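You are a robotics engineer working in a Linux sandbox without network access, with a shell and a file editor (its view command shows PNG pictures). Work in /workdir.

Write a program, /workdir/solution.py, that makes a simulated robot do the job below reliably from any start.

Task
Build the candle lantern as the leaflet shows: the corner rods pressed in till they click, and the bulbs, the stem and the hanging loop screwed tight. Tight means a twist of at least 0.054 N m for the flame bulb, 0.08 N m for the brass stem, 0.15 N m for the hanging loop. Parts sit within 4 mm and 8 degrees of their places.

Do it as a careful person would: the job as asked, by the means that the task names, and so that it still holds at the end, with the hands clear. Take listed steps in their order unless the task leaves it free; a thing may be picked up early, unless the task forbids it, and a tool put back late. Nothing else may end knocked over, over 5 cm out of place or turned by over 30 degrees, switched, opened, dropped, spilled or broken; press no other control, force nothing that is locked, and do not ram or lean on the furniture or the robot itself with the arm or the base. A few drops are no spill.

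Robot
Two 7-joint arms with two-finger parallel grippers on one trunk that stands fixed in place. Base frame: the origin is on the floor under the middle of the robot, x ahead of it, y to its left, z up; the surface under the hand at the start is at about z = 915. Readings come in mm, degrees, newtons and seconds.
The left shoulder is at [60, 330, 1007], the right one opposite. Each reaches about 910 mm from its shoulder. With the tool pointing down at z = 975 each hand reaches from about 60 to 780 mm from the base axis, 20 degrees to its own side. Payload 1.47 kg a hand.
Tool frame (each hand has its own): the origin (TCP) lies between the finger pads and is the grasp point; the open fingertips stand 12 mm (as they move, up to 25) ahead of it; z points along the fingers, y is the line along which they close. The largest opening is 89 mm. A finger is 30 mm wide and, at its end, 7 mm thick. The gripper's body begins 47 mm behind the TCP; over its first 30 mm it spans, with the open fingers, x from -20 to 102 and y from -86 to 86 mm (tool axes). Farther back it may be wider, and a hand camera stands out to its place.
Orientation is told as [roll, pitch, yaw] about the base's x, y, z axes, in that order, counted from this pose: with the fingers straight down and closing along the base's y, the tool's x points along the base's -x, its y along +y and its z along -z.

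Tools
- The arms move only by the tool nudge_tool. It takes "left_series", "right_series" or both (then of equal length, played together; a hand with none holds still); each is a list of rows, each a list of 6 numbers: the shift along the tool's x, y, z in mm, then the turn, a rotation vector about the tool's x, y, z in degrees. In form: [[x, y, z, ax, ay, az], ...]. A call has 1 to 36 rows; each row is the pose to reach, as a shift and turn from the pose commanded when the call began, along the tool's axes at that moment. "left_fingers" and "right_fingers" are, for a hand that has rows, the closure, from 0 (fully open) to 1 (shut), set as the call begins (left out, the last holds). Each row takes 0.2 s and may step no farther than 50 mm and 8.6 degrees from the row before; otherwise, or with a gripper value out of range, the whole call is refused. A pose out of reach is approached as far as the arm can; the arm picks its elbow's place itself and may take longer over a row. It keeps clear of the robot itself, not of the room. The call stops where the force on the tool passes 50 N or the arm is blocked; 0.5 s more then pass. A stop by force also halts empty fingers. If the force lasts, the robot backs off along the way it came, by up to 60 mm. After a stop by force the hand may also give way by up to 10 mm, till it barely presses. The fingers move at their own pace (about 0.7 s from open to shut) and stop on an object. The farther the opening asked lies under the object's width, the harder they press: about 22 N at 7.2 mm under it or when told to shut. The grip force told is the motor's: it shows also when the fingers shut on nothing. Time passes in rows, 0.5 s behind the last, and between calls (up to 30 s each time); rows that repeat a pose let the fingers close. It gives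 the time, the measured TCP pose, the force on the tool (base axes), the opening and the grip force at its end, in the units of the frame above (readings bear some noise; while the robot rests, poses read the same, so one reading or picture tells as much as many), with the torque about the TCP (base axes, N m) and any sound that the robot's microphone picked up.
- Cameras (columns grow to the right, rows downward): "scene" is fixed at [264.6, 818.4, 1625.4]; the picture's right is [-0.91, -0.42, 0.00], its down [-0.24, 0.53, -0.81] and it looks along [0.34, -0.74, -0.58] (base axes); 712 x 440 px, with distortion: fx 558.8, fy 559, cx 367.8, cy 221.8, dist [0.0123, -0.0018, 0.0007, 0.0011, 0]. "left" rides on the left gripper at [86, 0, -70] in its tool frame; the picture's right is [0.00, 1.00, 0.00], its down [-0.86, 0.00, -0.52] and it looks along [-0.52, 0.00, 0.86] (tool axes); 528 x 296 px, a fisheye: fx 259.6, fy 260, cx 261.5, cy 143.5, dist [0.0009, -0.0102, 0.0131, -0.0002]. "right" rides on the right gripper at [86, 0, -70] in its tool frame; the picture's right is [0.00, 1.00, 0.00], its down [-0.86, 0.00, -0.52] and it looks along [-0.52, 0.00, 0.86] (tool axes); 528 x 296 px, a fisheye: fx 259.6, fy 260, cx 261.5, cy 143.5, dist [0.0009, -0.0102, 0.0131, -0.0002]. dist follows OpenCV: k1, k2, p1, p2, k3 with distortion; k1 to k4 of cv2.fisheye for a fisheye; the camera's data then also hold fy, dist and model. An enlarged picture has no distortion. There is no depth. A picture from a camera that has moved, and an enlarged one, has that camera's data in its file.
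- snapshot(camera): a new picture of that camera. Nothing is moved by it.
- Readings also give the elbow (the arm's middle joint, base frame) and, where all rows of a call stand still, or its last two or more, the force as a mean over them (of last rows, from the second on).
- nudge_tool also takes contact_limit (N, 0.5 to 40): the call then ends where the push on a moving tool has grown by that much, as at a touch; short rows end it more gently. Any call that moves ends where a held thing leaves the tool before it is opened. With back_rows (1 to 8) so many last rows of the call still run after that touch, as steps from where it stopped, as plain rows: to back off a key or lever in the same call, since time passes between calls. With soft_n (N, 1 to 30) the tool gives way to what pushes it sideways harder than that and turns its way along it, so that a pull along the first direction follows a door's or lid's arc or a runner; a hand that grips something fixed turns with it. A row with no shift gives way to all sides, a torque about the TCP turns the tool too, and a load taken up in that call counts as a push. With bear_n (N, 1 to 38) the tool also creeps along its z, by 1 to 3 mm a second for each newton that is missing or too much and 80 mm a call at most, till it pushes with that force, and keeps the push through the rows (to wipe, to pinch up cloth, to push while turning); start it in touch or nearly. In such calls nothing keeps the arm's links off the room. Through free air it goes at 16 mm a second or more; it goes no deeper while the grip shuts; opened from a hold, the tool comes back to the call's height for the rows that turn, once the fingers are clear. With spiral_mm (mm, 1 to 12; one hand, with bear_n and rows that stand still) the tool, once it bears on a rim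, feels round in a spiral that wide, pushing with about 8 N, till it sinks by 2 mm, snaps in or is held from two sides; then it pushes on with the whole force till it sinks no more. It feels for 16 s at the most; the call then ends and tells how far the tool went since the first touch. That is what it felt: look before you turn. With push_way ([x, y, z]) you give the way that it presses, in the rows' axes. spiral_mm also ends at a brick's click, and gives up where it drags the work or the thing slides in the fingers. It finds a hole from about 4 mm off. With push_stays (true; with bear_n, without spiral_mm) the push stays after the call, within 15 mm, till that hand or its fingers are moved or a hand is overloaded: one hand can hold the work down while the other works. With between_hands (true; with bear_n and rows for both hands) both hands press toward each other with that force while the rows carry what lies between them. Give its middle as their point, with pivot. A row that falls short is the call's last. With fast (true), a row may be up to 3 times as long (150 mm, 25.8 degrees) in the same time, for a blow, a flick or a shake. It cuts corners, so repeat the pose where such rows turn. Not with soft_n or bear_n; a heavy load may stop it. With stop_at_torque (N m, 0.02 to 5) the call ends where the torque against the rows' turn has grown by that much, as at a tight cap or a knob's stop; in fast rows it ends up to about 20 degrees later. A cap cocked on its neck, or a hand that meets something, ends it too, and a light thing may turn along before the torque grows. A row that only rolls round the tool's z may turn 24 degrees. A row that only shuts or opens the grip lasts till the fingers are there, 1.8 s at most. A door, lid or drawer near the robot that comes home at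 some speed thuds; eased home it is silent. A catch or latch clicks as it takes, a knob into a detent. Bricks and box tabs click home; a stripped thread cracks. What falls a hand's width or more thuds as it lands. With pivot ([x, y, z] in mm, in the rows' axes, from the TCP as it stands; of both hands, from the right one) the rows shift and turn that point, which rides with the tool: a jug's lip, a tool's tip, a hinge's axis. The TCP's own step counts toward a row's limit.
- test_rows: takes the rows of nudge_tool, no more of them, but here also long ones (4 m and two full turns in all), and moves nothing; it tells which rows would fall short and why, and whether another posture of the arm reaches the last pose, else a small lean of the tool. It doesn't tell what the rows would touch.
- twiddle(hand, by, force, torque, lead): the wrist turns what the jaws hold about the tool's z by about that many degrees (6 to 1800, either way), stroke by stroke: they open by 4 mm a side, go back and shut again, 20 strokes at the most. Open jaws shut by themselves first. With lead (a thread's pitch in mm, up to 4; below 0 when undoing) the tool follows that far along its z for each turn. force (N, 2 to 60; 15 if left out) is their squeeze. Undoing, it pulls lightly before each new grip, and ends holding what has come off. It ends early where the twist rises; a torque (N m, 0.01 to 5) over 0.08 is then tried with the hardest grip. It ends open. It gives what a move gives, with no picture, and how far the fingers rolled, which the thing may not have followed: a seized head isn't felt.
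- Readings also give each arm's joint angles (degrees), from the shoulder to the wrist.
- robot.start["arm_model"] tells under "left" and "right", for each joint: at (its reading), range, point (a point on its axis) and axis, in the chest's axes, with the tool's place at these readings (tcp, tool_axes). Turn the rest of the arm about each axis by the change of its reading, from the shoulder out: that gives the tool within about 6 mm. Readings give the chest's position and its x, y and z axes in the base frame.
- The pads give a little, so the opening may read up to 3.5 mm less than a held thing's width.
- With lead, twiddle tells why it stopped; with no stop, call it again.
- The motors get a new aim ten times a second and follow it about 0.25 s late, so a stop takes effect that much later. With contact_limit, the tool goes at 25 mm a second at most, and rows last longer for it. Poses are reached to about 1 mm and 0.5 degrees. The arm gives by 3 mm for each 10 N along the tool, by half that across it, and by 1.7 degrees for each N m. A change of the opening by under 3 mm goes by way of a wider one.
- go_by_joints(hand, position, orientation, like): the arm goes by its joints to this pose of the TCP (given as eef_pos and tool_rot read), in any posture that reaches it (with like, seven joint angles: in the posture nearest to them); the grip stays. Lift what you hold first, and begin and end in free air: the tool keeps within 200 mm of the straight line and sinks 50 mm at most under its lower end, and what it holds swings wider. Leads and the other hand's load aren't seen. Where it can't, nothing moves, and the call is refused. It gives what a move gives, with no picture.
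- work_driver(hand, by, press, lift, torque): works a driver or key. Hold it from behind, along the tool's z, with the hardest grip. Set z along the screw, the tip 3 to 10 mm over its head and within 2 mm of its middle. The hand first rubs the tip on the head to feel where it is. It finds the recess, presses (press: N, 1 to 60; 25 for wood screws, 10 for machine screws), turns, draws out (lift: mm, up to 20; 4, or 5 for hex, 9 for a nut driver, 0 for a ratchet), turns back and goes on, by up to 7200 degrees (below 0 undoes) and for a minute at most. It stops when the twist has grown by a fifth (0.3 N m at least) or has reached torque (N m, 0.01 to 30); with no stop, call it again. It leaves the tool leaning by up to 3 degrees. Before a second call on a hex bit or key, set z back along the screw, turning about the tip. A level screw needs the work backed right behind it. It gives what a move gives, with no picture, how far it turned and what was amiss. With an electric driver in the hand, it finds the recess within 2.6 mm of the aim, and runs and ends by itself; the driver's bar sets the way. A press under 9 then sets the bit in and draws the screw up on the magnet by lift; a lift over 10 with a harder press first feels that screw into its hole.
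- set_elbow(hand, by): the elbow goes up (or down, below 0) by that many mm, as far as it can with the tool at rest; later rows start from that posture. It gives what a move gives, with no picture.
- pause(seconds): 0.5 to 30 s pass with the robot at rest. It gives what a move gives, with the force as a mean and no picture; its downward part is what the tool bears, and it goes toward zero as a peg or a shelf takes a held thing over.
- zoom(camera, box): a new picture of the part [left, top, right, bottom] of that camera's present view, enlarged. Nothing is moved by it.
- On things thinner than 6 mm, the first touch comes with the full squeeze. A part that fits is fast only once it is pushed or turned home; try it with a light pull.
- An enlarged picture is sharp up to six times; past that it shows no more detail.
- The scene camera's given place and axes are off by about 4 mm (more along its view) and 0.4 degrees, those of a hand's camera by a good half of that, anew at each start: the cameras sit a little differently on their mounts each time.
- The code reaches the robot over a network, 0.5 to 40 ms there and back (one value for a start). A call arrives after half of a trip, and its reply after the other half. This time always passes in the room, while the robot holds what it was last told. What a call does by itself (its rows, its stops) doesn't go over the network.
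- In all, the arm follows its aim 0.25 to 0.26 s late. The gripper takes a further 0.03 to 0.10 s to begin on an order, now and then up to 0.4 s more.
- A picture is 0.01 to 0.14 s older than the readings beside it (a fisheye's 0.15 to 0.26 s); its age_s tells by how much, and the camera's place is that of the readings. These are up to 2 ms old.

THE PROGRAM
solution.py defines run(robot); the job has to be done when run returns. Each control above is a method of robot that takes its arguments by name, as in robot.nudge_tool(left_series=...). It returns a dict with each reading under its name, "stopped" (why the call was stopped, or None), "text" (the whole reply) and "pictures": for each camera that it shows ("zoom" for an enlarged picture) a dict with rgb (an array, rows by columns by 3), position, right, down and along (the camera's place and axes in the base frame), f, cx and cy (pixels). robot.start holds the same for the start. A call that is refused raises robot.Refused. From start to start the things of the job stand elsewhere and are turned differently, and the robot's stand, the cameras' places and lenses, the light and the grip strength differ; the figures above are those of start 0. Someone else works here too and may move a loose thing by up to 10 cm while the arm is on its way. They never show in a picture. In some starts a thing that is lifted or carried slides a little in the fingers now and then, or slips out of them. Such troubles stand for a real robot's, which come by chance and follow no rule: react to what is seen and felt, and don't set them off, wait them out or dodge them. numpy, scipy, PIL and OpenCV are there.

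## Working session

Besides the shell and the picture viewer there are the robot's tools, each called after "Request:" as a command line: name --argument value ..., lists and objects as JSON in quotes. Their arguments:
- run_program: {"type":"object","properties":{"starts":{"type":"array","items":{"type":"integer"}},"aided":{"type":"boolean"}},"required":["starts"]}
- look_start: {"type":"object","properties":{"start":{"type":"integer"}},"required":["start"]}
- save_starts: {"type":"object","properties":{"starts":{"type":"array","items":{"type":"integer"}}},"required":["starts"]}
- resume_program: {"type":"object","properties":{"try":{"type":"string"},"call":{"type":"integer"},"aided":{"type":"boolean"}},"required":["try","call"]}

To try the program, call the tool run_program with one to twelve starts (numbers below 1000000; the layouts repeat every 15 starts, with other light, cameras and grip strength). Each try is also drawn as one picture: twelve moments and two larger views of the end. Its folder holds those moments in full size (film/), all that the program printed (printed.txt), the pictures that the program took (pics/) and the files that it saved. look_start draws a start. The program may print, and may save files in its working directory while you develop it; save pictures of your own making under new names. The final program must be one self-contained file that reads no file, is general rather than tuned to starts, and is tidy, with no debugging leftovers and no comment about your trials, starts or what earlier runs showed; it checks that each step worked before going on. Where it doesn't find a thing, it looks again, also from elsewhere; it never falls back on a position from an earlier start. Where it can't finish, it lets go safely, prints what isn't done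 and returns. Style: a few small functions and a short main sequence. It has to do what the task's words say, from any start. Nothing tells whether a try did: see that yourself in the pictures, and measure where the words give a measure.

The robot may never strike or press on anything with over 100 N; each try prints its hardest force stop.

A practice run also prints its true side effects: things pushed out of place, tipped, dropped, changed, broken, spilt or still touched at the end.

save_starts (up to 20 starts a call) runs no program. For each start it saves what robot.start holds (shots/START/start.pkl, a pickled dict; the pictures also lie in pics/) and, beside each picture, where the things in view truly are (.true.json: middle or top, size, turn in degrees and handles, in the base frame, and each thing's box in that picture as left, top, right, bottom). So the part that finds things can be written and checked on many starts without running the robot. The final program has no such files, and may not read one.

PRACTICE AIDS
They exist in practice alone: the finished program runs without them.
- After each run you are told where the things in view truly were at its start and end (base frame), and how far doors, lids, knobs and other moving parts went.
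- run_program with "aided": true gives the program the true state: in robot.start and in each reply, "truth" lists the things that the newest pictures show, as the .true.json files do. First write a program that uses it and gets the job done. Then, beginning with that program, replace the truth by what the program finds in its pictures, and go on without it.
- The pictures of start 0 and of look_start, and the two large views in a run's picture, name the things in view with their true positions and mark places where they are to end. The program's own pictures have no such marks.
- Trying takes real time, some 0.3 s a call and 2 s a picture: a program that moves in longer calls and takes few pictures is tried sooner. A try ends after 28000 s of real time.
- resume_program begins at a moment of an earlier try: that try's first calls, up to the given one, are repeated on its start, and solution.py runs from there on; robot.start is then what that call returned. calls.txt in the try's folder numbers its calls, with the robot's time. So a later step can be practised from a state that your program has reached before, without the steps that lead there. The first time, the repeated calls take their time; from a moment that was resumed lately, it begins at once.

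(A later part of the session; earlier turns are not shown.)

```bash
cd /workdir && awk '$1>=476' runs/026_start69/log.txt | cut -c1-220 | head -60; for r in 70 71 72 73 74 81; do echo == $r; grep -E "gauge" -B2 -A5 runs/026_start$r/log.txt | cut -c1-200; done
```

```text
477 1043s check rosette [0.72 -0.56 0.18 -0.39 0.21 0.71] 0.85
477 1043s room loop 27 389.2
477 1043s plan loop 27 left 0 6 <353.6,343.8,0.0 y33.7 l0.0>
480 1049s locate loop <355.4,344.9,0.0 y33.3 l0.0> 0.96 [1.81 1.12]
483 1053s  at grasp 0.9 [-0.6 0.1 0]
485 1055s took loop left 6 o 6.3 g 27.6 [-6.33 0.57 47.1]
491 1062s load loop [-4.16 0.32 5.41 -0.1 0.56 -0.28] 0.93
491 1062s host base <479.2,-24.9,0.0 y-29.3 l0.0> 0.65 [-0.15 -0.81 0.17] local [0.54 -0.8] 0.66
495 1068s  gauge -6.47 [0.7 -0.7 0.3]
498 1071s  down [-0.06 0.18 -0.68] [0.3 -0.6 3.2]
499 1072s    ! nudge_tool heard: thud, thud
501 1073s check loop [-0.11 1.12 -0.05 1.29 -0.8 -0.99] 0.15
505 1078s check loop [1.05 2.21 -1.06 -0.8 2.08 -1.96] 0.26
509 1084s check loop [5.4 0.31 0.04 1.23 -1.44 0.79] 0.24
516 1102s small [[loop 0.82 537 11 0] [loop 0.81 545 -59 0] [loop 0.79 501 45 0] [loop 0.79 487 58 0]]
527 1120s inspect loop <534.4,-3.7,0.0 y-53.7 l0.0> 0.4
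532 1132s inspect loop <541.6,-57.6,0.0 y70.0 l0.0> 0.29
543 1150s inspect loop <493.2,58.6,0.0 y-24.2 l0.0> 0.28
551 1162s inspect loop <487.0,63.8,0.0 y-42.5 l0.0> 0.3
590 1218s small [[loop 0.9 411 -73 0] [loop 0.86 456 -98 0] [loop 0.81 389 -41 0] [loop 0.78 442 -90 0]]
594 1239s inspect loop <421.8,-66.7,0.0 y-31.3 l0.0> 0.28
598 1247s inspect loop <467.5,-101.0,0.0 y-42.2 l0.0> 0.23
602 1255s inspect loop <386.6,-50.1,0.0 y94.3 l0.0> 0.39
606 1263s inspect loop <438.1,-76.7,0.0 y-31.2 l0.0> 0.41
608 1265s host base <479.4,-25.2,0.0 y-29.3 l0.0> 0.73 [-0.55 0.26 -0.07] local [0.48 -0.57] 0.44
615 1275s tight loop False [0]
615 1275s TROUBLE the loop did not come tight
618 1277s host base <479.4,-24.8,0.0 y-29.3 l0.0> 0.71 [-0.14 0.33 0.01] local [0.42 -0.67] 0.44
623 1284s tight loop False [0 0]
623 1284s TROUBLE the loop did not come tight
626 1286s host base <479.5,-25.5,0.0 y-29.3 l0.0> 0.7 [0.46 -0.52 0.02] local [0.43 -0.6] 0.42
633 1295s tight loop False [0 0 0]
633 1295s TROUBLE the loop did not come tight
636 1297s host base <479.7,-25.1,0.0 y-29.3 l0.0> 0.72 [-0.04 0.45 0.02] local [0.29 -0.72] 0.41
642 1305s tight loop False [0 0 0 0]
642 1305s TROUBLE the loop did not come tight
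645 1308s host base <479.4,-25.4,0.0 y-29.2 l0.0> 0.74 [-0.14 -0.35 0.05] local [0.42 -0.53] 0.43
649 1314s tight loop False [0 0 0 0 0]
649 1314s TROUBLE the loop did not come tight
652 1317s host base <479.5,-25.4,0.0 y-29.3 l0.0> 0.7 [0.06 0.02 -0.08] local [0.41 -0.74] 0.4
656 1323s tight loop False [0 0 0 0 0 0]
656 1323s TROUBLE the loop did not come tight
== 70
446 1017s load loop [-0.44 0.04 0.88 -0 0.45 0.31] 0.93
446 1017s host base <390.5,151.2,0.0 y-1.9 l0.0> 0.68 [0.66 0.47 0.07] local [-0.05 0.01] 0.68
448 1021s  gauge -1.58 [0 -0.4 1.2]
451 1024s  down [0.11 -0.73 0.6] [-0.6 -1.2 0.7]
454 1026s check loop [-1.14 -1.03 0.56 0.02 -0.41 -0.45] 0.94
456 1027s host base <389.8,151.1,0.0 y-2.0 l0.0> 0.73 [-0.64 -0.09 -0.12] local [-0.13 -0.52] 0.72
460 1037s stroke None 0 <389.1,150.0,284.0 y-108.4 l179.8> [-1.5 -2.5 -0.8] [-0.24 0.06 -0.02]
464 1049s stroke None 107 <389.0,150.0,283.6 y-108.8 l179.8> [-1.5 -1.8 -0.2] [-0.03 -0.05 0.06]
== 71
469 1006s load loop [-2.87 -0.13 4.21 0.09 0.38 0.34] 0.83
469 1006s host base <456.4,134.2,0.0 y-9.4 l0.0> 0.72 [0.18 0.16 0.03] local [1.01 0.28] 0.74
471 1010s  gauge -5 [0.9 -0.6 0.6]
474 1013s  down [0.22 0.44 0.7] [-1 -1.2 1]
477 1016s check loop [-1 -0.07 0.94 0.01 -0.41 2.08] 0.91
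479 1017s host base <456.2,134.4,0.0 y-9.4 l0.0> 0.75 [-1.25 -0.26 0.03] local [0.08 0.17] 0.72
485 1028s stroke None 0 <455.5,133.5,283.5 y-106.4 l179.8> [-0.6 0.1 -0.3] [0.02 0.01 0]
489 1041s stroke None 97 <456.3,134.9,283.8 y-106.1 l179.7> [-2.2 4.2 -0.1] [0.07 0.01 0.04]
== 72
448 1000s load loop [-0.49 -0.04 0.68 0.08 0.2 0.28] 0.93
448 1000s host base <516.0,94.6,0.0 y-12.1 l0.0> 0.71 [0.58 0.85 0.03] local [-0.79 0.74] 0.72
450 1004s  gauge -1.48 [-0.5 -0.1 0]
453 1006s  down [0.1 -1.08 0.7] [0.4 -1.4 0.3]
456 1009s check loop [0.72 -1.54 0.07 -0.12 -0.47 0.59] 0.88
458 1010s host base <516.0,94.5,0.0 y-12.1 l0.0> 0.75 [0.98 -0.73 -0.04] local [-0.75 -0.19] 0.76
464 1021s stroke None 0 <514.1,93.3,284.2 y-107.4 l179.6> [-4 -2 0.1] [-0.01 -0.03 0.03]
468 1033s stroke None 95 <514.5,94.6,283.9 y-107.8 l179.6> [-3.2 1.8 -0.5] [0.22 -0.07 0.04]
== 73
521 1070s load loop [-0.83 0.04 1.16 -0.26 0.13 -0.41] 0.84
521 1070s host base <485.2,34.3,0.0 y-0.9 l0.0> 0.73 [-0.54 0.99 0.17] local [0.39 0.05] 0.69
525 1076s  gauge -1.96 [-0.6 0.7 -0.1]
529 1080s  down [0.52 0.37 0.9] [0 0.7 -0.3]
532 1082s check loop [-0.32 -1.72 -0.02 -0.02 0.1 -0.25] 0.89
534 1083s host base <484.8,34.6,0.0 y-0.9 l0.0> 0.77 [-0.84 0.23 0.01] local [0.32 0.45] 0.78
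541 1095s stroke None 0 <484.6,34.7,282.9 y-114.8 l179.9> [-0.5 -0.9 -3] [-0.02 -0.01 0.06]
548 1111s stroke None 114 <484.7,35.0,282.8 y-115.0 l179.9> [0.4 0.2 -3.5] [0.03 0.03 0.02]
== 74
525 1059s load loop [-0.08 0.09 0.47 -0.02 -0.32 -0.34] 0.86
525 1059s host base <485.7,34.1,0.0 y-1.4 l0.0> 0.7 [0.25 0.37 -0.01] local [0.8 0.08] 0.7
528 1064s  gauge -1.07 [-0.6 0.1 -0.3]
531 1067s  down [0.24 0.15 0.8] [1.5 -1.1 -0.1]
534 1069s check loop [0.53 -0.34 1.7 0.15 0.17 -0.63] 0.93
536 1070s host base <485.2,34.1,0.0 y-1.4 l0.0> 0.75 [-1.3 -0.18 -0.02] local [0.71 0.34] 0.79
541 1081s stroke None 0 <485.8,33.7,283.6 y-114.8 l179.6> [-5.5 3.4 0.1] [-0.05 -0.05 0.03]
545 1094s stroke None 113 <486.0,34.4,283.0 y-114.8 l179.6> [-4.5 2.9 0.5] [-0.02 0.02 0.02]
== 81
505 1081s load loop [-0.28 -0.04 0.56 0.12 0.03 0.53] 0.88
505 1081s host base <484.7,34.9,0.0 y1.3 l0.0> 0.68 [-0.54 -0.31 0.02] local [0.21 0.62] 0.7
509 1087s  gauge -1.56 [0 0 0.8]
512 1090s  down [0.03 0.31 5.8] [0.2 0.1 1.2]
513 1092s  bear [-0.23 0.48 5.71] [0.4 -0.1 5.9]
514 1092s  peck 1.7 0
516 1094s  down [-0.85 -0.49 0.6] [1.9 0.1 -0.3]
519 1097s check loop [0.64 -0.43 0.16 0.11 0.05 -0.14] 0.95
```

```bash
cd /workdir && cat js.py; python3 js.py 026_start69 420 3 480_locate 491_load 491_host 501_check 505_check 509_check
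```

```text
import sys,cv2,numpy as np
run=sys.argv[1];size=int(sys.argv[2]);cols=int(sys.argv[3])
ims=[cv2.imread(f if '/' in f else f'runs/{run}/o{f}.jpg') for f in sys.argv[4:]]
ims=[cv2.resize(i,None,fx=size/max(i.shape),fy=size/max(i.shape)) for i in ims]
ims=[np.pad(i,((0,size-i.shape[0]),(0,size-i.shape[1]),(0,0))) for i in ims]
while len(ims)%cols: ims.append(ims[0]*0)
cv2.imwrite('v/a.png',np.vstack([np.hstack(ims[i:i+cols]) for i in range(0,len(ims),cols)]))
```

View /workdir/v/a.png

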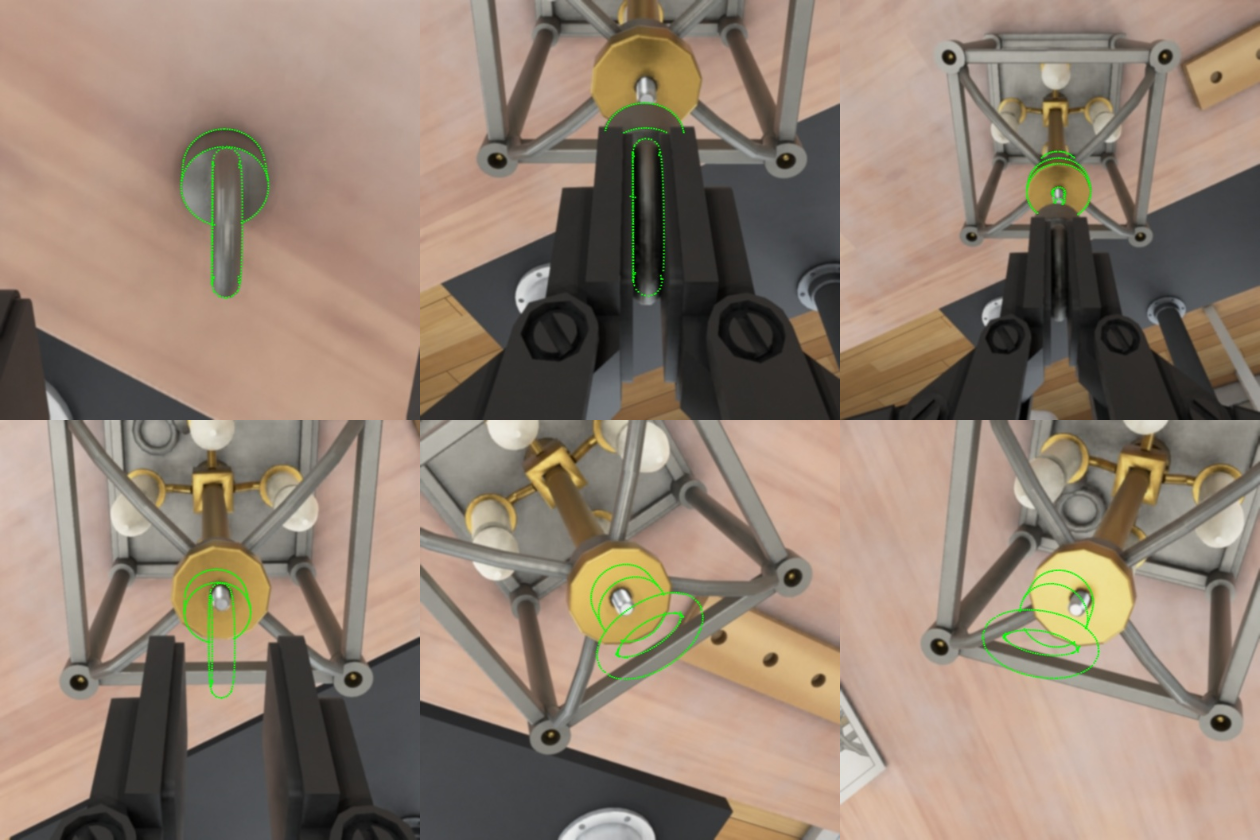

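```bash
cd /workdir && awk '$1>=483 && $1<=500' runs/026_start69/trace.txt | cut -c1-330
```

```text
483 1053.4 nudge_tool left rows=7 {'contact_limit': 5} p=[357.1, 345.6, 962.6] r=[0.0, 6.0, -146.7] F=[-0.6, 0.1, 0.0] M=[-0.02, -0.02, -0.01] o=26.4 g=0.0 J=[-7.5, -39.5, 5.9, 152.8, 0.8, 61.4, 30.2] 
484 1054.1 nudge_tool left rows=1 {} p=[356.2, 346.1, 962.6] r=[0.0, 6.0, -146.7] F=[0.1, 0.3, -0.3] M=[0.02, -0.01, -0.02] o=26.4 g=0.1 J=[-7.5, -39.8, 5.9, 153.0, 0.8, 61.5, 30.1] 
485 1055.4 nudge_tool left rows=2 {'left_fingers': 1.0} p=[356.2, 346.1, 962.5] r=[0.0, 6.0, -146.7] F=[0.4, 0.5, 0.2] M=[-0.02, 0.01, 0.0] o=6.3 g=27.6 J=[-7.5, -39.8, 5.9, 153.0, 0.8, 61.5, 30.1] 
486 1056.8 nudge_tool left rows=4 {} p=[354.4, 345.0, 1007.5] r=[0.0, 6.0, -146.7] F=[0.6, -0.1, -0.4] M=[0.02, -0.01, -0.03] o=6.3 g=27.7 J=[-7.5, -41.5, 5.6, 146.6, 0.7, 69.6, 29.9] 
487 1060.4 nudge_tool left rows=15 {} p=[483.4, -26.4, 1230.3] r=[-0.2, 5.9, 150.5] F=[-0.9, -0.1, -1.6] M=[0.05, -0.01, -0.01] o=6.3 g=27.7 J=[29.3, 31.3, 30.2, 31.3, -19.6, 114.3, 16.4] 
488 1061.2 set_elbow left rows=0 {'hand': 'left', 'by': 200} p=[483.3, -26.2, 1230.4] r=[-0.2, 5.9, 150.5] F=[0.1, -0.5, -0.2] M=[0.02, 0.01, -0.03] o=6.3 g=26.8 J=[29.3, 31.2, 30.2, 31.3, -19.6, 114.3, 16.4] left hand out of reach, approached as far as the arm can: row 1
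489 1062.1 nudge_tool left rows=2 {} p=[483.4, -26.2, 1230.4] r=[-0.2, 5.9, 150.5] F=[-0.1, 0.9, -0.1] M=[-0.02, -0.03, -0.03] o=6.3 g=27.8 J=[29.3, 31.2, 30.2, 31.3, -19.6, 114.3, 16.4] 
490 1062.1 zoom left rows=0 {'camera': 'left', 'box': [177, 117, 345, 285]} p=[483.4, -26.2, 1230.4] r=[-0.2, 5.9, 150.5] F=[-0.1, 0.9, -0.1] M=[-0.02, -0.03, -0.03] o=6.3 g=27.8 J=[29.3, 31.2, 30.2, 31.3, -19.6, 114.3, 16.4] 
491 1062.1 zoom left rows=0 {'camera': 'left', 'box': [129, 27, 394, 292]} p=[483.4, -26.2, 1230.4] r=[-0.2, 5.9, 150.5] F=[-0.1, 0.9, -0.1] M=[-0.02, -0.03, -0.03] o=6.3 g=27.8 J=[29.3, 31.2, 30.2, 31.3, -19.6, 114.3, 16.4] 
492 1064.4 nudge_tool left rows=1 {} p=[486.8, -20.8, 1221.8] r=[0.1, 5.8, 150.7] F=[-0.1, 0.0, 0.0] M=[-0.01, 0.02, 0.01] o=6.3 g=27.7 J=[23.9, 26.5, 31.5, 41.7, -16.5, 109.0, 16.5] 
493 1065.1 nudge_tool left rows=1 {} p=[486.7, -21.1, 1221.2] r=[0.1, 5.2, 150.6] F=[-0.5, 0.1, -0.7] M=[0.02, -0.03, 0.04] o=6.3 g=27.4 J=[25.2, 28.0, 31.3, 39.0, -17.2, 110.7, 16.4] 
494 1065.9 nudge_tool left rows=1 {} p=[488.4, -22.3, 1221.8] r=[-0.2, 5.4, 150.2] F=[-0.3, 0.2, 0.1] M=[0.01, 0.0, 0.02] o=6.3 g=27.2 J=[26.0, 29.0, 31.0, 37.2, -18.0, 111.3, 15.9] 
495 1067.9 nudge_tool left rows=6 {'contact_limit': 3} p=[487.0, -21.5, 1205.6] r=[-0.1, 5.5, 150.3] F=[0.7, -0.7, 0.3] M=[0.01, -0.02, -0.01] o=6.3 g=27.1 J=[21.0, 23.2, 32.0, 50.1, -14.5, 104.2, 16.2] stopped in row 6 (left hand): touch
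496 1068.8 nudge_tool left rows=2 {} p=[487.4, -20.5, 1213.2] r=[-0.2, 5.5, 150.3] F=[-0.3, 0.0, -0.7] M=[0.01, 0.01, 0.0] o=6.3 g=27.7 J=[22.5, 24.9, 31.6, 45.8, -15.6, 106.8, 16.1] 
497 1069.6 nudge_tool left rows=1 {} p=[483.9, -28.1, 1215.7] r=[-0.1, 5.5, 150.7] F=[-0.6, 0.8, -0.1] M=[-0.03, -0.05, -0.01] o=6.3 g=27.2 J=[24.7, 26.6, 31.4, 42.6, -16.7, 108.3, 17.4] 
498 1070.8 nudge_tool left rows=3 {'contact_limit': 5.0} p=[484.1, -27.8, 1205.6] r=[-0.2, 5.6, 150.3] F=[0.3, -0.6, 3.2] M=[0.03, 0.02, -0.01] o=6.3 g=27.6 J=[22.2, 23.8, 31.8, 49.1, -15.0, 104.6, 17.0] 
499 1071.9 nudge_tool left rows=2 {'left_fingers': 0.8143243243243243} p=[484.0, -28.0, 1203.7] r=[-0.2, 5.6, 150.3] F=[0.6, 0.1, 0.2] M=[0.0, -0.02, 0.01] o=16.9 g=0.1 J=[21.8, 23.4, 31.9, 50.2, -14.7, 103.9, 17.0] heard: thud, thud
500 1073.1 nudge_tool left rows=3 {} p=[484.2, -26.9, 1253.7] r=[0.9, 11.5, 150.5] F=[0.2, 0.2, -0.1] M=[0.04, -0.02, -0.03] o=16.9 g=0.0 J=[24.1, 23.8, 31.5, 41.4, -16.4, 106.0, 16.4] 
```

```bash
cd /workdir && grep -n "slid?" runs/026_*/log.txt runs/024_*/log.txt | cut -c1-150; grep -n "thud" -B12 -A8 runs/026_start78/log.txt | cut -c1-200 | head -40; cat zst.py; python3 zst.py 026
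```

```text
runs/026_start69/log.txt:196:468 1034s  slid? 0.85 0.93 [0.4 -0 -0.28 0.21 0.09 -0.02]
runs/026_start72/log.txt:186:431 979s  slid? 0.86 0.92 [-0.25 -0.01 0.06 0.2 0.65 -0.02]
runs/026_start73/log.txt:193:499 1043s  slid? 0.87 0.96 [0.3 0.05 -0.42 0.06 0.56 0.01]
runs/026_start78/log.txt:121:339 701s  slid? 0.72 0.82 [2.88 -0.14 -1.36 -2.01 0.29 0]
runs/024_start54/log.txt:158:393 793s  slid? 0.71 0.9 [-1.69 -0.05 6.26 -0.59 1.6 -0]
runs/024_start54/log.txt:177:425 846s  slid? 0.61 0.86 [2.03 0.31 -0.16 -0.66 -1.29 -0.01]
runs/024_start54/log.txt:236:594 1236s  slid? 0.77 0.88 [-0.6 -0.13 0.72 -0.23 0.05 0]
runs/024_start59/log.txt:141:332 720s  slid? 0.83 0.92 [-1.09 -0.02 6.79 0.15 2.06 -0.01]
runs/024_start59/log.txt:151:351 741s  slid? 0.79 0.89 [0.09 -0.08 6.21 -0.18 0.53 0]
114-324 682s    ! twiddle fingers rolled: 899.0 | strokes: 8 | stopped: the twist at the wrist rose to the torque asked for
115-324 682s tight bulb True [899]
116-325 683s room bulb 29.9 348.6
117-325 683s plan bulb 29.9 right 120 0 <513.3,-261.7,0.0 y-0.4 l0.0>
118-327 688s locate bulb <512.3,-262.8,0.0 y-6.0 l0.0> 0.79 [-0.92 -1.12]
119-332 694s  at grasp 1.3 [-1 0.3 -0.1]
120-333 695s took bulb right 0 o 23.1 g 22.1 [0.49 -0.14 43]
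121-339 701s  slid? 0.72 0.82 [2.88 -0.14 -1.36 -2.01 0.29 0]
122-339 701s load bulb [2.38 -0.08 0.73 -0.17 -8.09 0.03] 0.82
123-339 701s host cross <430.2,75.0,31.0 y-60.9 l0.0> 0.67 [0.43 0.19 0.97] local [0.19 -0.4] 0.76
124-345 707s  down [1.03 0.9 2.72] [-0.9 -0.1 2]
125-346 709s  bear [0.51 1.72 1.75] [-2.3 -0.6 6.9]
126:347 710s    ! nudge_tool heard: thud
127-349 712s check bulb [-2.7 -4.95 0.7 -1.47 0.66 -0.02] 0.36
128-353 716s check bulb [5.39 2.83 -0.96 1.05 -0.94 0.2] 0.53
129-357 721s host cross <430.3,75.1,31.0 y-61.2 l0.0> 0.63 [-0.53 0.12 -0.32] local [0.11 -0.47] 0.57
130-360 727s    ! twiddle fingers rolled: 0.0 | strokes: 0 | stopped: the jaws are shut, and hold nothing
131-360 727s tight bulb False [0]
132-360 727s TROUBLE the bulb did not come tight
133-366 732s host cross <430.3,75.0,31.0 y-61.1 l0.0> 0.64 [-0.43 0.09 0.09] local [0.21 -0.45] 0.55
134-372 740s    ! twiddle fingers rolled: 0.0 | strokes: 0 | stopped: the jaws are shut, and hold nothing
import re,sys,numpy as np,glob
out={}
for f in sorted(glob.glob(f'runs/{sys.argv[1]}_start*/log.txt')):
    hz=None;last=None;side=None
    for l in open(f):
        w=l.split()
        if w[2]=='took': side=[x for x in w if x in('left','right')][0];name=w[3]
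        if w[2]=='load': ld=[float(x) for x in re.search(r'\[(.*?)\]',l)[1].split()]
        if w[2]=='host': hz=float(re.search(r'<(.*?) ',l)[1].split(',')[2])-(31 if w[3]=='cross' else 0)
        if w[2] in('down','bear','spiral'): last=float(re.search(r'\[(.*?)\]',l)[1].split()[2]),hz
        if w[2]=='check' and last: out.setdefault(name,[]).append((last[0],last[0]+last[1],last[1],*ld,int(f.split('start')[1].split('/')[0]),side=='left'));last=None
np.set_printoptions(precision=2,suppress=True,linewidth=170)
for k,v in out.items():
    v=np.array(v);print(k,len(v),'short/abs/hostz',np.median(v[:,:3],0),v[:,:3].std(0),'load',np.median(v[:,3:9],0),1.48*np.median(abs(v[:,3:9]-np.median(v[:,3:9],0)),0))
    if k in('loop','stem','bulb'): print(v[:,[0,1,2,5,9,10]].T)
spacer 8 short/abs/hostz [-0.4 -0.4  0. ] [0.14 0.14 0.  ] load [ 0.22 -0.01  0.27 -0.03 -0.21 -0.01] [0.59 0.04 0.1  0.1  0.2  0.01]
cross 8 short/abs/hostz [-0.3 -0.3  0. ] [0.1 0.1 0. ] load [ 0.15  0.    0.32 -0.    0.05 -0.07] [0.37 0.01 0.16 0.14 0.14 0.09]
sleeve 32 short/abs/hostz [-0.06 -0.06  0.  ] [0.5 0.5 0. ] load [ 0.43 -0.02 -0.21 -0.05 -0.01  0.  ] [0.44 0.02 0.17 0.12 0.19 0.  ]
bulb 32 short/abs/hostz [0.15 0.15 0.  ] [0.49 0.49 0.  ] load [ 0.14 -0.01 -0.05 -0.12 -0.1   0.  ] [0.5  0.06 0.16 1.07 0.2  0.01]
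[[ 0.14  0.69  0.03  0.1   0.36  0.07  0.2   1.23  0.26  0.62  0.24  0.15 -0.12  0.05  0.02  0.13 -0.42  0.16 -0.02  0.58 -0.07  0.21  0.15  0.51  0.07 -0.15 -0.23
   1.75  1.82 -0.07  0.11  0.28]
 [ 0.14  0.69  0.03  0.1   0.36  0.07  0.2   1.23  0.26  0.62  0.24  0.15 -0.12  0.05  0.02  0.13 -0.42  0.16 -0.02  0.58 -0.07  0.21  0.15  0.51  0.07 -0.15 -0.23
   1.75  1.82 -0.07  0.11  0.28]
 [ 0.    0.    0.    0.    0.    0.    0.    0.    0.    0.    0.    0.    0.    0.    0.    0.    0.    0.    0.    0.    0.    0.    0.    0.    0.    0.    0.
   0.    0.    0.    0.    0.  ]
 [-0.13 -0.28 -0.03  0.08 -0.35  0.23 -0.09 -0.94 -0.16 -0.12  0.07 -0.05  0.03 -0.15  0.17 -0.02  0.02  0.05 -0.17 -0.28 -0.13 -0.29  0.15 -0.1   0.61 -0.05 -0.16
   0.73 -0.74 -0.02 -0.01  0.13]
 [69.   69.   69.   69.   70.   70.   70.   70.   71.   71.   71.   71.   72.   72.   72.   72.   73.   73.   73.   73.   74.   74.   74.   74.   78.   78.   78.
  78.   81.   81.   81.   81.  ]
 [ 0.    0.    0.    1.    1.    0.    0.    0.    1.    1.    1.    1.    1.    1.    0.    0.    1.    0.    0.    0.    0.    0.    0.    0.    0.    1.    0.
   0.    1.    1.    1.    0.  ]]
rod 28 short/abs/hostz [-0.35 -0.35  0.  ] [0.48 0.48 0.  ] load [-0.62  0.    0.12 -0.01  0.25  0.  ] [0.41 0.03 0.28 0.16 0.16 0.01]
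stem 7 short/abs/hostz [-0.48 -0.48  0.  ] [1.13 1.13 0.  ] load [0.07 0.   0.52 0.04 0.23 0.01] [1.24 0.01 0.75 0.12 0.1  0.01]
[[ 0.02 -1.17  0.1  -0.48 -0.   -3.21 -1.72]
 [ 0.02 -1.17  0.1  -0.48  0.   -3.21 -1.72]
 [ 0.    0.    0.    0.    0.    0.    0.  ]
 [ 0.17  1.07  0.01  0.52 -0.3   0.89  1.73]
 [69.   70.   71.   72.   73.   74.   81.  ]
 [ 0.    0.    0.    0.    0.    0.    0.  ]]
top 7 short/abs/hostz [-0.44 -0.44  0.  ] [0.04 0.04 0.  ] load [-0.55 -0.01  0.7   0.    0.54  0.02] [0.3  0.01 0.12 0.09 0.34 0.04]
rosette 7 short/abs/hostz [0.09 0.09 0.  ] [0.66 0.66 0.  ] load [ 0.09  0.   -0.01  0.07  0.45  0.  ] [0.03 0.03 0.18 0.07 0.49 0.01]
loop 7 short/abs/hostz [0.7 0.7 0. ] [0.5 0.5 0. ] load [-0.49  0.04  0.88  0.    0.2   0.28] [0.5  0.12 0.47 0.13 0.27 0.37]
[[-0.68  0.6   0.7   0.7   0.9   0.8   0.6 ]
 [-0.68  0.6   0.7   0.7   0.9   0.8   0.6 ]
 [ 0.    0.    0.    0.    0.    0.    0.  ]
 [ 5.41  0.88  4.21  0.68  1.16  0.47  0.56]
 [69.   70.   71.   72.   73.   74.   81.  ]
 [ 1.    1.    1.    1.    1.    1.    1.  ]]
```

```bash
cd /workdir && awk '$1>=326 && $1<=350' runs/026_start78/trace.txt | cut -c1-200; grep -n "took bulb" -A9 runs/026_start81/log.txt | head -12 | cut -c1-160;  grep -n "took bulb" -A9 runs/026_start70/log.txt | tail -12 | cut -c1-160; grep -n "took stem" -A30 runs/026_start74/log.txt | cut -c1-160; ls runs/026_start78/ | grep -E "o3[2-5]"; python3 js.py 026_start78 420 3 327_locate 339_load 339_host 349_check 353_check
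```

```text
326 687.9 nudge_tool right rows=11 {'right_fingers': 0.31955922865013775} p=[511.9, -261.9, 1025.0] r=[-0.3, -0.1, -60.6] F=[0.1, 0.1, -0.7] M=[0.02, -0.03, 0.01] o=60.9 g=0.0 J=[4.6, -3.9, 3.9, 111.7
327 687.9 zoom right rows=0 {'camera': 'right', 'box': [191, 64, 336, 210]} p=[511.9, -261.9, 1025.0] r=[-0.3, -0.1, -60.6] F=[0.1, 0.1, -0.7] M=[0.02, -0.03, 0.01] o=60.9 g=0.0 J=[4.6, -3.9, 3.9, 111
328 689.2 nudge_tool right rows=1 {'right_fingers': 0.5534883720930233} p=[512.2, -261.9, 1002.5] r=[0.0, -0.1, -60.2] F=[0.3, 0.1, -0.2] M=[-0.01, 0.01, -0.02] o=39.4 g=0.0 J=[4.6, -3.6, 3.9, 115.1, 
329 690.0 nudge_tool right rows=1 {} p=[513.4, -263.0, 1002.4] r=[0.0, -0.1, -60.2] F=[0.3, 0.7, -0.8] M=[0.01, 0.03, -0.01] o=39.4 g=0.1 J=[4.6, -3.4, 3.8, 114.9, 0.1, 68.5, -111.5] 
330 690.7 nudge_tool right rows=1 {} p=[513.5, -263.1, 1002.5] r=[0.0, 0.3, -60.6] F=[-0.1, -0.3, 0.6] M=[0.03, -0.01, 0.01] o=39.4 g=0.0 J=[4.5, -3.3, 3.7, 114.7, 0.6, 68.6, -111.5] 
331 691.4 nudge_tool right rows=1 {} p=[513.4, -262.2, 1001.5] r=[0.0, 0.2, -60.5] F=[-0.1, -0.1, 0.1] M=[0.0, -0.01, -0.02] o=39.4 g=0.1 J=[4.5, -3.3, 3.8, 114.9, 0.5, 68.4, -111.4] 
332 693.7 nudge_tool right rows=9 {'contact_limit': 5} p=[512.7, -263.0, 958.0] r=[-0.1, -0.2, -60.5] F=[-1.0, 0.3, -0.1] M=[0.0, 0.0, -0.01] o=39.4 g=0.0 J=[4.7, -1.7, 3.9, 120.4, -0.2, 61.3, -110.9]
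333 694.9 nudge_tool right rows=2 {'right_fingers': 0.8413513513513513} p=[512.7, -263.0, 958.0] r=[-0.1, -0.2, -60.5] F=[0.7, -0.2, -0.1] M=[0.0, -0.01, -0.01] o=23.1 g=22.1 J=[4.6, -1.7, 3.9, 120.4,
334 696.2 nudge_tool right rows=4 {} p=[512.2, -262.4, 1002.8] r=[-0.1, -0.2, -60.5] F=[0.2, -0.1, -0.1] M=[0.0, -0.01, 0.04] o=23.1 g=22.9 J=[4.7, -3.5, 3.8, 114.9, 0.0, 68.6, -111.0] 
335 699.6 nudge_tool right rows=14 {} p=[404.9, 112.1, 1072.5] r=[-0.1, 0.1, -131.1] F=[0.3, -0.1, 0.1] M=[0.0, 0.01, -0.03] o=23.1 g=27.9 J=[32.4, 18.5, 25.0, 77.8, -7.6, 85.3, 8.0] 
336 700.5 set_elbow right rows=0 {'hand': 'right', 'by': 200} p=[404.9, 112.0, 1072.5] r=[-0.1, 0.1, -131.1] F=[-0.7, 0.6, 0.8] M=[-0.01, -0.01, 0.0] o=23.1 g=27.8 J=[32.4, 18.5, 25.0, 77.8, -7.6, 85.
337 701.4 nudge_tool right rows=2 {} p=[404.9, 112.0, 1072.5] r=[-0.1, 0.1, -131.1] F=[-0.5, -0.8, -0.6] M=[0.01, -0.03, 0.01] o=23.1 g=27.5 J=[32.4, 18.5, 25.0, 77.8, -7.6, 85.3, 8.0] 
338 701.4 zoom right rows=0 {'camera': 'right', 'box': [168, 115, 354, 296]} p=[404.9, 112.0, 1072.5] r=[-0.1, 0.1, -131.1] F=[-0.5, -0.8, -0.6] M=[0.01, -0.03, 0.01] o=23.1 g=27.5 J=[32.4, 18.5, 25.0
339 701.4 zoom right rows=0 {'camera': 'right', 'box': [143, 24, 379, 259]} p=[404.9, 112.0, 1072.5] r=[-0.1, 0.1, -131.1] F=[-0.5, -0.8, -0.6] M=[0.01, -0.03, 0.01] o=23.1 g=27.5 J=[32.4, 18.5, 25.0,
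340 703.1 nudge_tool right rows=2 {} p=[405.1, 111.9, 1053.3] r=[-0.3, 7.7, -131.1] F=[-0.3, 0.1, -0.3] M=[-0.02, -0.02, -0.02] o=23.1 g=27.7 J=[29.6, 10.6, 25.1, 92.8, -5.2, 69.9, 6.5] 
341 703.9 nudge_tool right rows=1 {} p=[404.9, 111.8, 1052.9] r=[-0.3, 7.6, -131.1] F=[0.5, 0.9, 0.5] M=[0.0, 0.03, 0.03] o=23.1 g=28.2 J=[29.6, 10.7, 25.1, 92.9, -5.2, 69.9, 6.5] 
342 704.6 nudge_tool right rows=1 {} p=[405.9, 112.3, 1051.7] r=[-0.1, 8.0, -130.6] F=[0.1, -0.5, -0.8] M=[0.01, -0.01, 0.0] o=23.1 g=27.1 J=[29.5, 10.4, 25.1, 93.4, -5.3, 69.1, 6.1] 
343 705.3 nudge_tool right rows=1 {} p=[405.5, 110.4, 1052.1] r=[-0.1, 8.1, -130.6] F=[0.9, -1.1, 0.7] M=[0.01, 0.0, 0.02] o=23.1 g=27.2 J=[29.4, 10.0, 25.1, 93.9, -5.1, 69.0, 5.9] 
344 706.0 nudge_tool right rows=1 {} p=[405.2, 111.5, 1051.6] r=[-0.3, 7.6, -131.1] F=[0.3, 0.3, 0.2] M=[0.01, -0.01, -0.02] o=23.1 g=27.7 J=[29.5, 10.6, 25.1, 93.2, -5.1, 69.7, 6.5] 
345 707.4 nudge_tool right rows=3 {'contact_limit': 5.0} p=[405.8, 111.6, 1047.1] r=[-0.3, 7.9, -131.1] F=[-0.9, -0.1, 2.0] M=[0.01, 0.01, -0.02] o=23.1 g=27.8 J=[29.5, 10.5, 25.0, 94.0, -5.1, 68.6, 6
346 709.0 nudge_tool right rows=5 {'bear_n': 7, 'push_way': [-0.13744454603714668, 0.005186271724194606, 0.9904958855796655], 'soft_n': 2} p=[405.2, 112.2, 1046.1] r=[-0.4, 8.2, -131.0] F=[-2.3, -0.6,
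347 710.5 nudge_tool right rows=2 {'right_fingers': 0.6232558139534884} p=[405.1, 112.0, 1046.3] r=[-0.4, 8.2, -131.0] F=[0.9, -0.4, -0.5] M=[-0.02, -0.01, 0.03] o=33.7 g=0.1 J=[29.4, 10.2, 25.0, 94.6
348 711.6 nudge_tool right rows=3 {} p=[406.1, 110.7, 1091.6] r=[-0.4, 8.2, -131.0] F=[0.4, 0.0, 0.0] M=[0.01, 0.0, -0.01] o=33.7 g=0.1 J=[29.7, 10.5, 25.2, 86.8, -5.0, 75.4, 6.1] 
349 711.6 zoom right rows=0 {'camera': 'right', 'box': [162, 61, 358, 256]} p=[406.1, 110.7, 1091.6] r=[-0.4, 8.2, -131.0] F=[0.4, 0.0, 0.0] M=[0.01, 0.0, -0.01] o=33.7 g=0.1 J=[29.7, 10.5, 25.2, 86.8
350 714.7 nudge_tool right rows=12 {'right_fingers': 0.0} p=[399.3, 130.0, 1130.5] r=[-0.4, 0.0, -58.0] F=[-0.5, -0.1, -0.2] M=[0.0, 0.02, 0.01] o=88.7 g=0.0 J=[33.2, 27.4, 33.4, 56.7, -14.7, 99.9, -6
86:230 373s took bulb left 60 o 23.3 g 27.7 [-13.7 -0.47 31.8]
87-234 378s load bulb [0.39 -0.02 -0.74 -0.25 0.05 -0.02] 0.91
88-234 378s host cross <485.1,34.3,31.0 y2.4 l0.0> 0.57 [-0.92 -0.97 0.89] local [0.27 -0.33] 0.59
89-237 382s  down [1.24 0.18 2.11] [0 1.8 1]
90-238 384s  bear [1.27 0.53 1.82] [-0.2 2.4 6.9]
91-241 386s check bulb [0.79 -0.92 3.31 -0.07 -0.06 0.53] 0.93
92-245 391s host cross <485.7,34.3,31.0 y0.5 l0.0> 0.72 [0.31 0.37 -1.95] local [-0.22 -0.3] 0.76
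93-249 463s    ! twiddle fingers rolled: 899.0 | strokes: 8 | stopped: the twist at the wrist rose to the torque asked for
94-249 463s tight bulb True [899]
95-250 464s plan bulb 31.4 left 315 0 <535.1,-88.4,0.0 y-1.5 l0.0>
--
98:257 477s took bulb left 0 o 23.4 g 27.8 [-0.07 -0.1 41.9]
119-255 597s plan bulb 23.4 right 15 28 <809.6,-131.7,0.0 y-5.6 l0.0>
--
122:262 608s took bulb right 28 o 23.1 g 23 [-20.6 0.32 38.9]
123-266 613s load bulb [0.65 0.01 -0.94 0.13 0.15 0.02] 0.94
124-266 613s host cross <390.5,150.0,31.0 y-3.9 l0.0> 0.74 [0.72 0.45 2.3] local [0.19 -0.03] 0.68
125-269 617s  down [0.02 0.23 1.23] [-0.1 0.3 4.2]
126-272 619s check bulb [-0.37 0.01 2.02 0.51 0.18 0.73] 0.92
127-277 628s host cross <390.0,149.5,31.0 y-4.2 l0.0> 0.75 [-0.66 -0.53 -0.34] local [0.12 0] 0.67
128-281 692s    ! twiddle fingers rolled: 912.0 | strokes: 7 | stopped: the twist at the wrist rose to the torque asked for
129-281 692s tight bulb True [912]
130-286 700s host base <390.1,150.3,0.0 y-1.9 l0.0> 0.69 [-0.05 0.8 -0.16] local [-0.02 -0.15] 0.66
131-286 700s host cross <390.0,150.0,31.0 y-6.5 l0.0> 0.72 [-0.01 -0.15 -2.13] local [-0 -0] 0.72
160:408 816s took stem right 0 o 13.9 g 26.3 [-0.53 0.76 146.8]
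161-413 821s load stem [-2.08 0.01 1.36 -0.12 0.76 0] 0.91
162-413 821s host base <486.3,35.2,0.0 y-1.4 l0.0> 0.82 [0.21 -0.04 -0.09] local [0.03 -0.04] 0.78
163-416 825s  down [0.53 0.08 5.36] [0.4 0.4 0]
164-417 827s  bear [0.37 0.04 5.45] [0.1 -0.2 4.7]
165-418 828s  peck 1.7 0
166-420 830s  down [0.43 -0.32 5.46] [-0.1 -0.5 -0.5]
167-421 832s  bear [0.49 0.02 5.45] [-0.1 0.6 5.9]
168-422 833s  peck -1.7 0
169-425 835s  down [0.08 -0.09 5.37] [0.2 -0.1 -0.2]
170-426 837s  bear [0.12 0.06 5.35] [1 -0.4 6.4]
171-427 838s  peck 0.85 1.47
172-433 843s  down [0.3 0.91 5.35] [0.5 0.1 -0.8]
173-434 844s  bear [0.84 1.15 5.35] [0.2 0.9 4.7]
174-435 845s  peck -0.85 -1.47
175-437 847s  down [-0.34 0.7 5.26] [0.4 -0.1 0.6]
176-438 849s  bear [0.79 1.33 5.25] [-0.9 -0.1 5.8]
177-439 850s  peck -0.85 1.47
178-442 852s  down [0.14 0.2 5.26] [0.7 0.2 -0.5]
179-443 854s  bear [0.37 0.46 5.15] [-0.1 -0.3 6.9]
180-444 855s  peck 0.85 -1.47
181-446 857s  down [0.67 0.64 5.15] [-0.3 0.2 0.4]
182-447 859s  bear [0.74 0.9 5.15] [0.9 -1.1 6.8]
183-451 863s  down [0.47 -0.26 5.15] [0.8 0.2 -0.4]
184-452 864s  bear [0.32 -0.34 5.15] [-0.1 0.1 5]
185-458 868s load stem [-1 0.03 0.89 0.28 -1.51 0.01] 0.9
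186-458 868s host base <486.2,34.9,0.0 y-1.4 l0.0> 0.78 [-0.1 -0.24 0.02] local [0.06 -0.02] 0.82
187-460 871s  down [0.83 0.87 3.3] [-0.8 -0.9 -1.5]
188-461 873s  bear [-1.11 -0.76 -3.21] [-3.3 -2.4 6.3]
189-464 875s check stem [1.62 -0.99 -2.17 0.58 -1.04 -0.08] 0.8
190-466 877s host base <486.0,34.8,0.0 y-1.4 l0.0> 0.78 [-0.29 -0.11 -0.01] local [-0.06 -0.12] 0.8
o327_locate.jpg
o339_host.jpg
o339_load.jpg
o349_check.jpg
o353_check.jpg
o357_host.jpg
```

View /workdir/v/a.png

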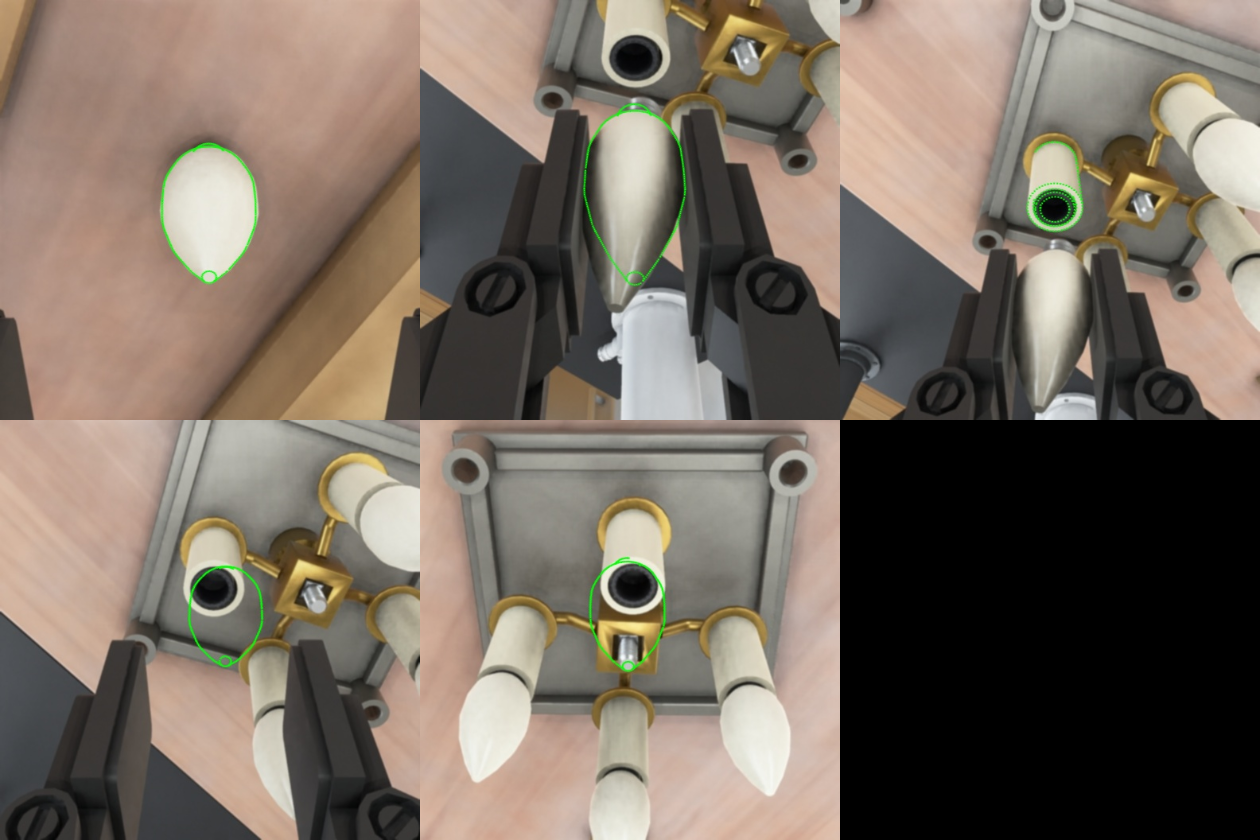

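```bash
cd /workdir && grep -n "did not close" -B7 -A10 runs/026_start70/log.txt | cut -c1-170; python3 js.py 026_start74 560 2 413_load 458_load
```

```text
67-167 278s room sleeve 21.9 430.2
68-167 278s plan sleeve 21.9 right 30 36 <789.5,-3.4,0.0 y-2.0 l0.0>
69-169 282s locate sleeve <790.2,-1.4,0.0 y-1.1 l0.0> 0.98 [0.7 2.02]
70-171 285s    ! nudge_tool the right forearm leant on something, up to 9 N
71-171 285s  at grasp 5.7 [0.7 0.2 -0.4]
72-171 285s no grip 38.3 0 [0.89 -0.45 5.68]
73-172 286s    ! nudge_tool the right forearm leant on something, up to 9 N
74:172 286s TROUBLE the fingers did not close on the sleeve
75-173 287s    ! nudge_tool the right forearm leant on something, up to 9 N
76-173 287s room sleeve 21.9 430.1
77-173 287s plan sleeve 21.8 left 330 36 <790.2,-1.4,0.0 y-1.1 l0.0>
78-176 297s locate sleeve <790.7,-1.9,0.0 y-0.5 l0.0> 0.71 [0.44 -0.52]
79-179 302s  at grasp -0.2 [0.4 0.2 -0.1]
80-181 304s took sleeve left 36 o 21.2 g 27.7 [-27.2 0.02 39.5]
81-185 309s load sleeve [0.49 -0.03 -0.89 0.11 -0.65 0.04] 0.92
82-185 309s host cross <390.3,149.8,31.0 y-1.6 l0.0> 0.76 [0.31 -1.31 -0.08] local [-0.34 0.08] 0.61
83-188 314s  down [0.94 -0.32 0.62] [-0.1 0.5 3.7]
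84-191 316s check sleeve [0.52 -0.07 2.04 0.37 -0.44 0.14] 0.97
```

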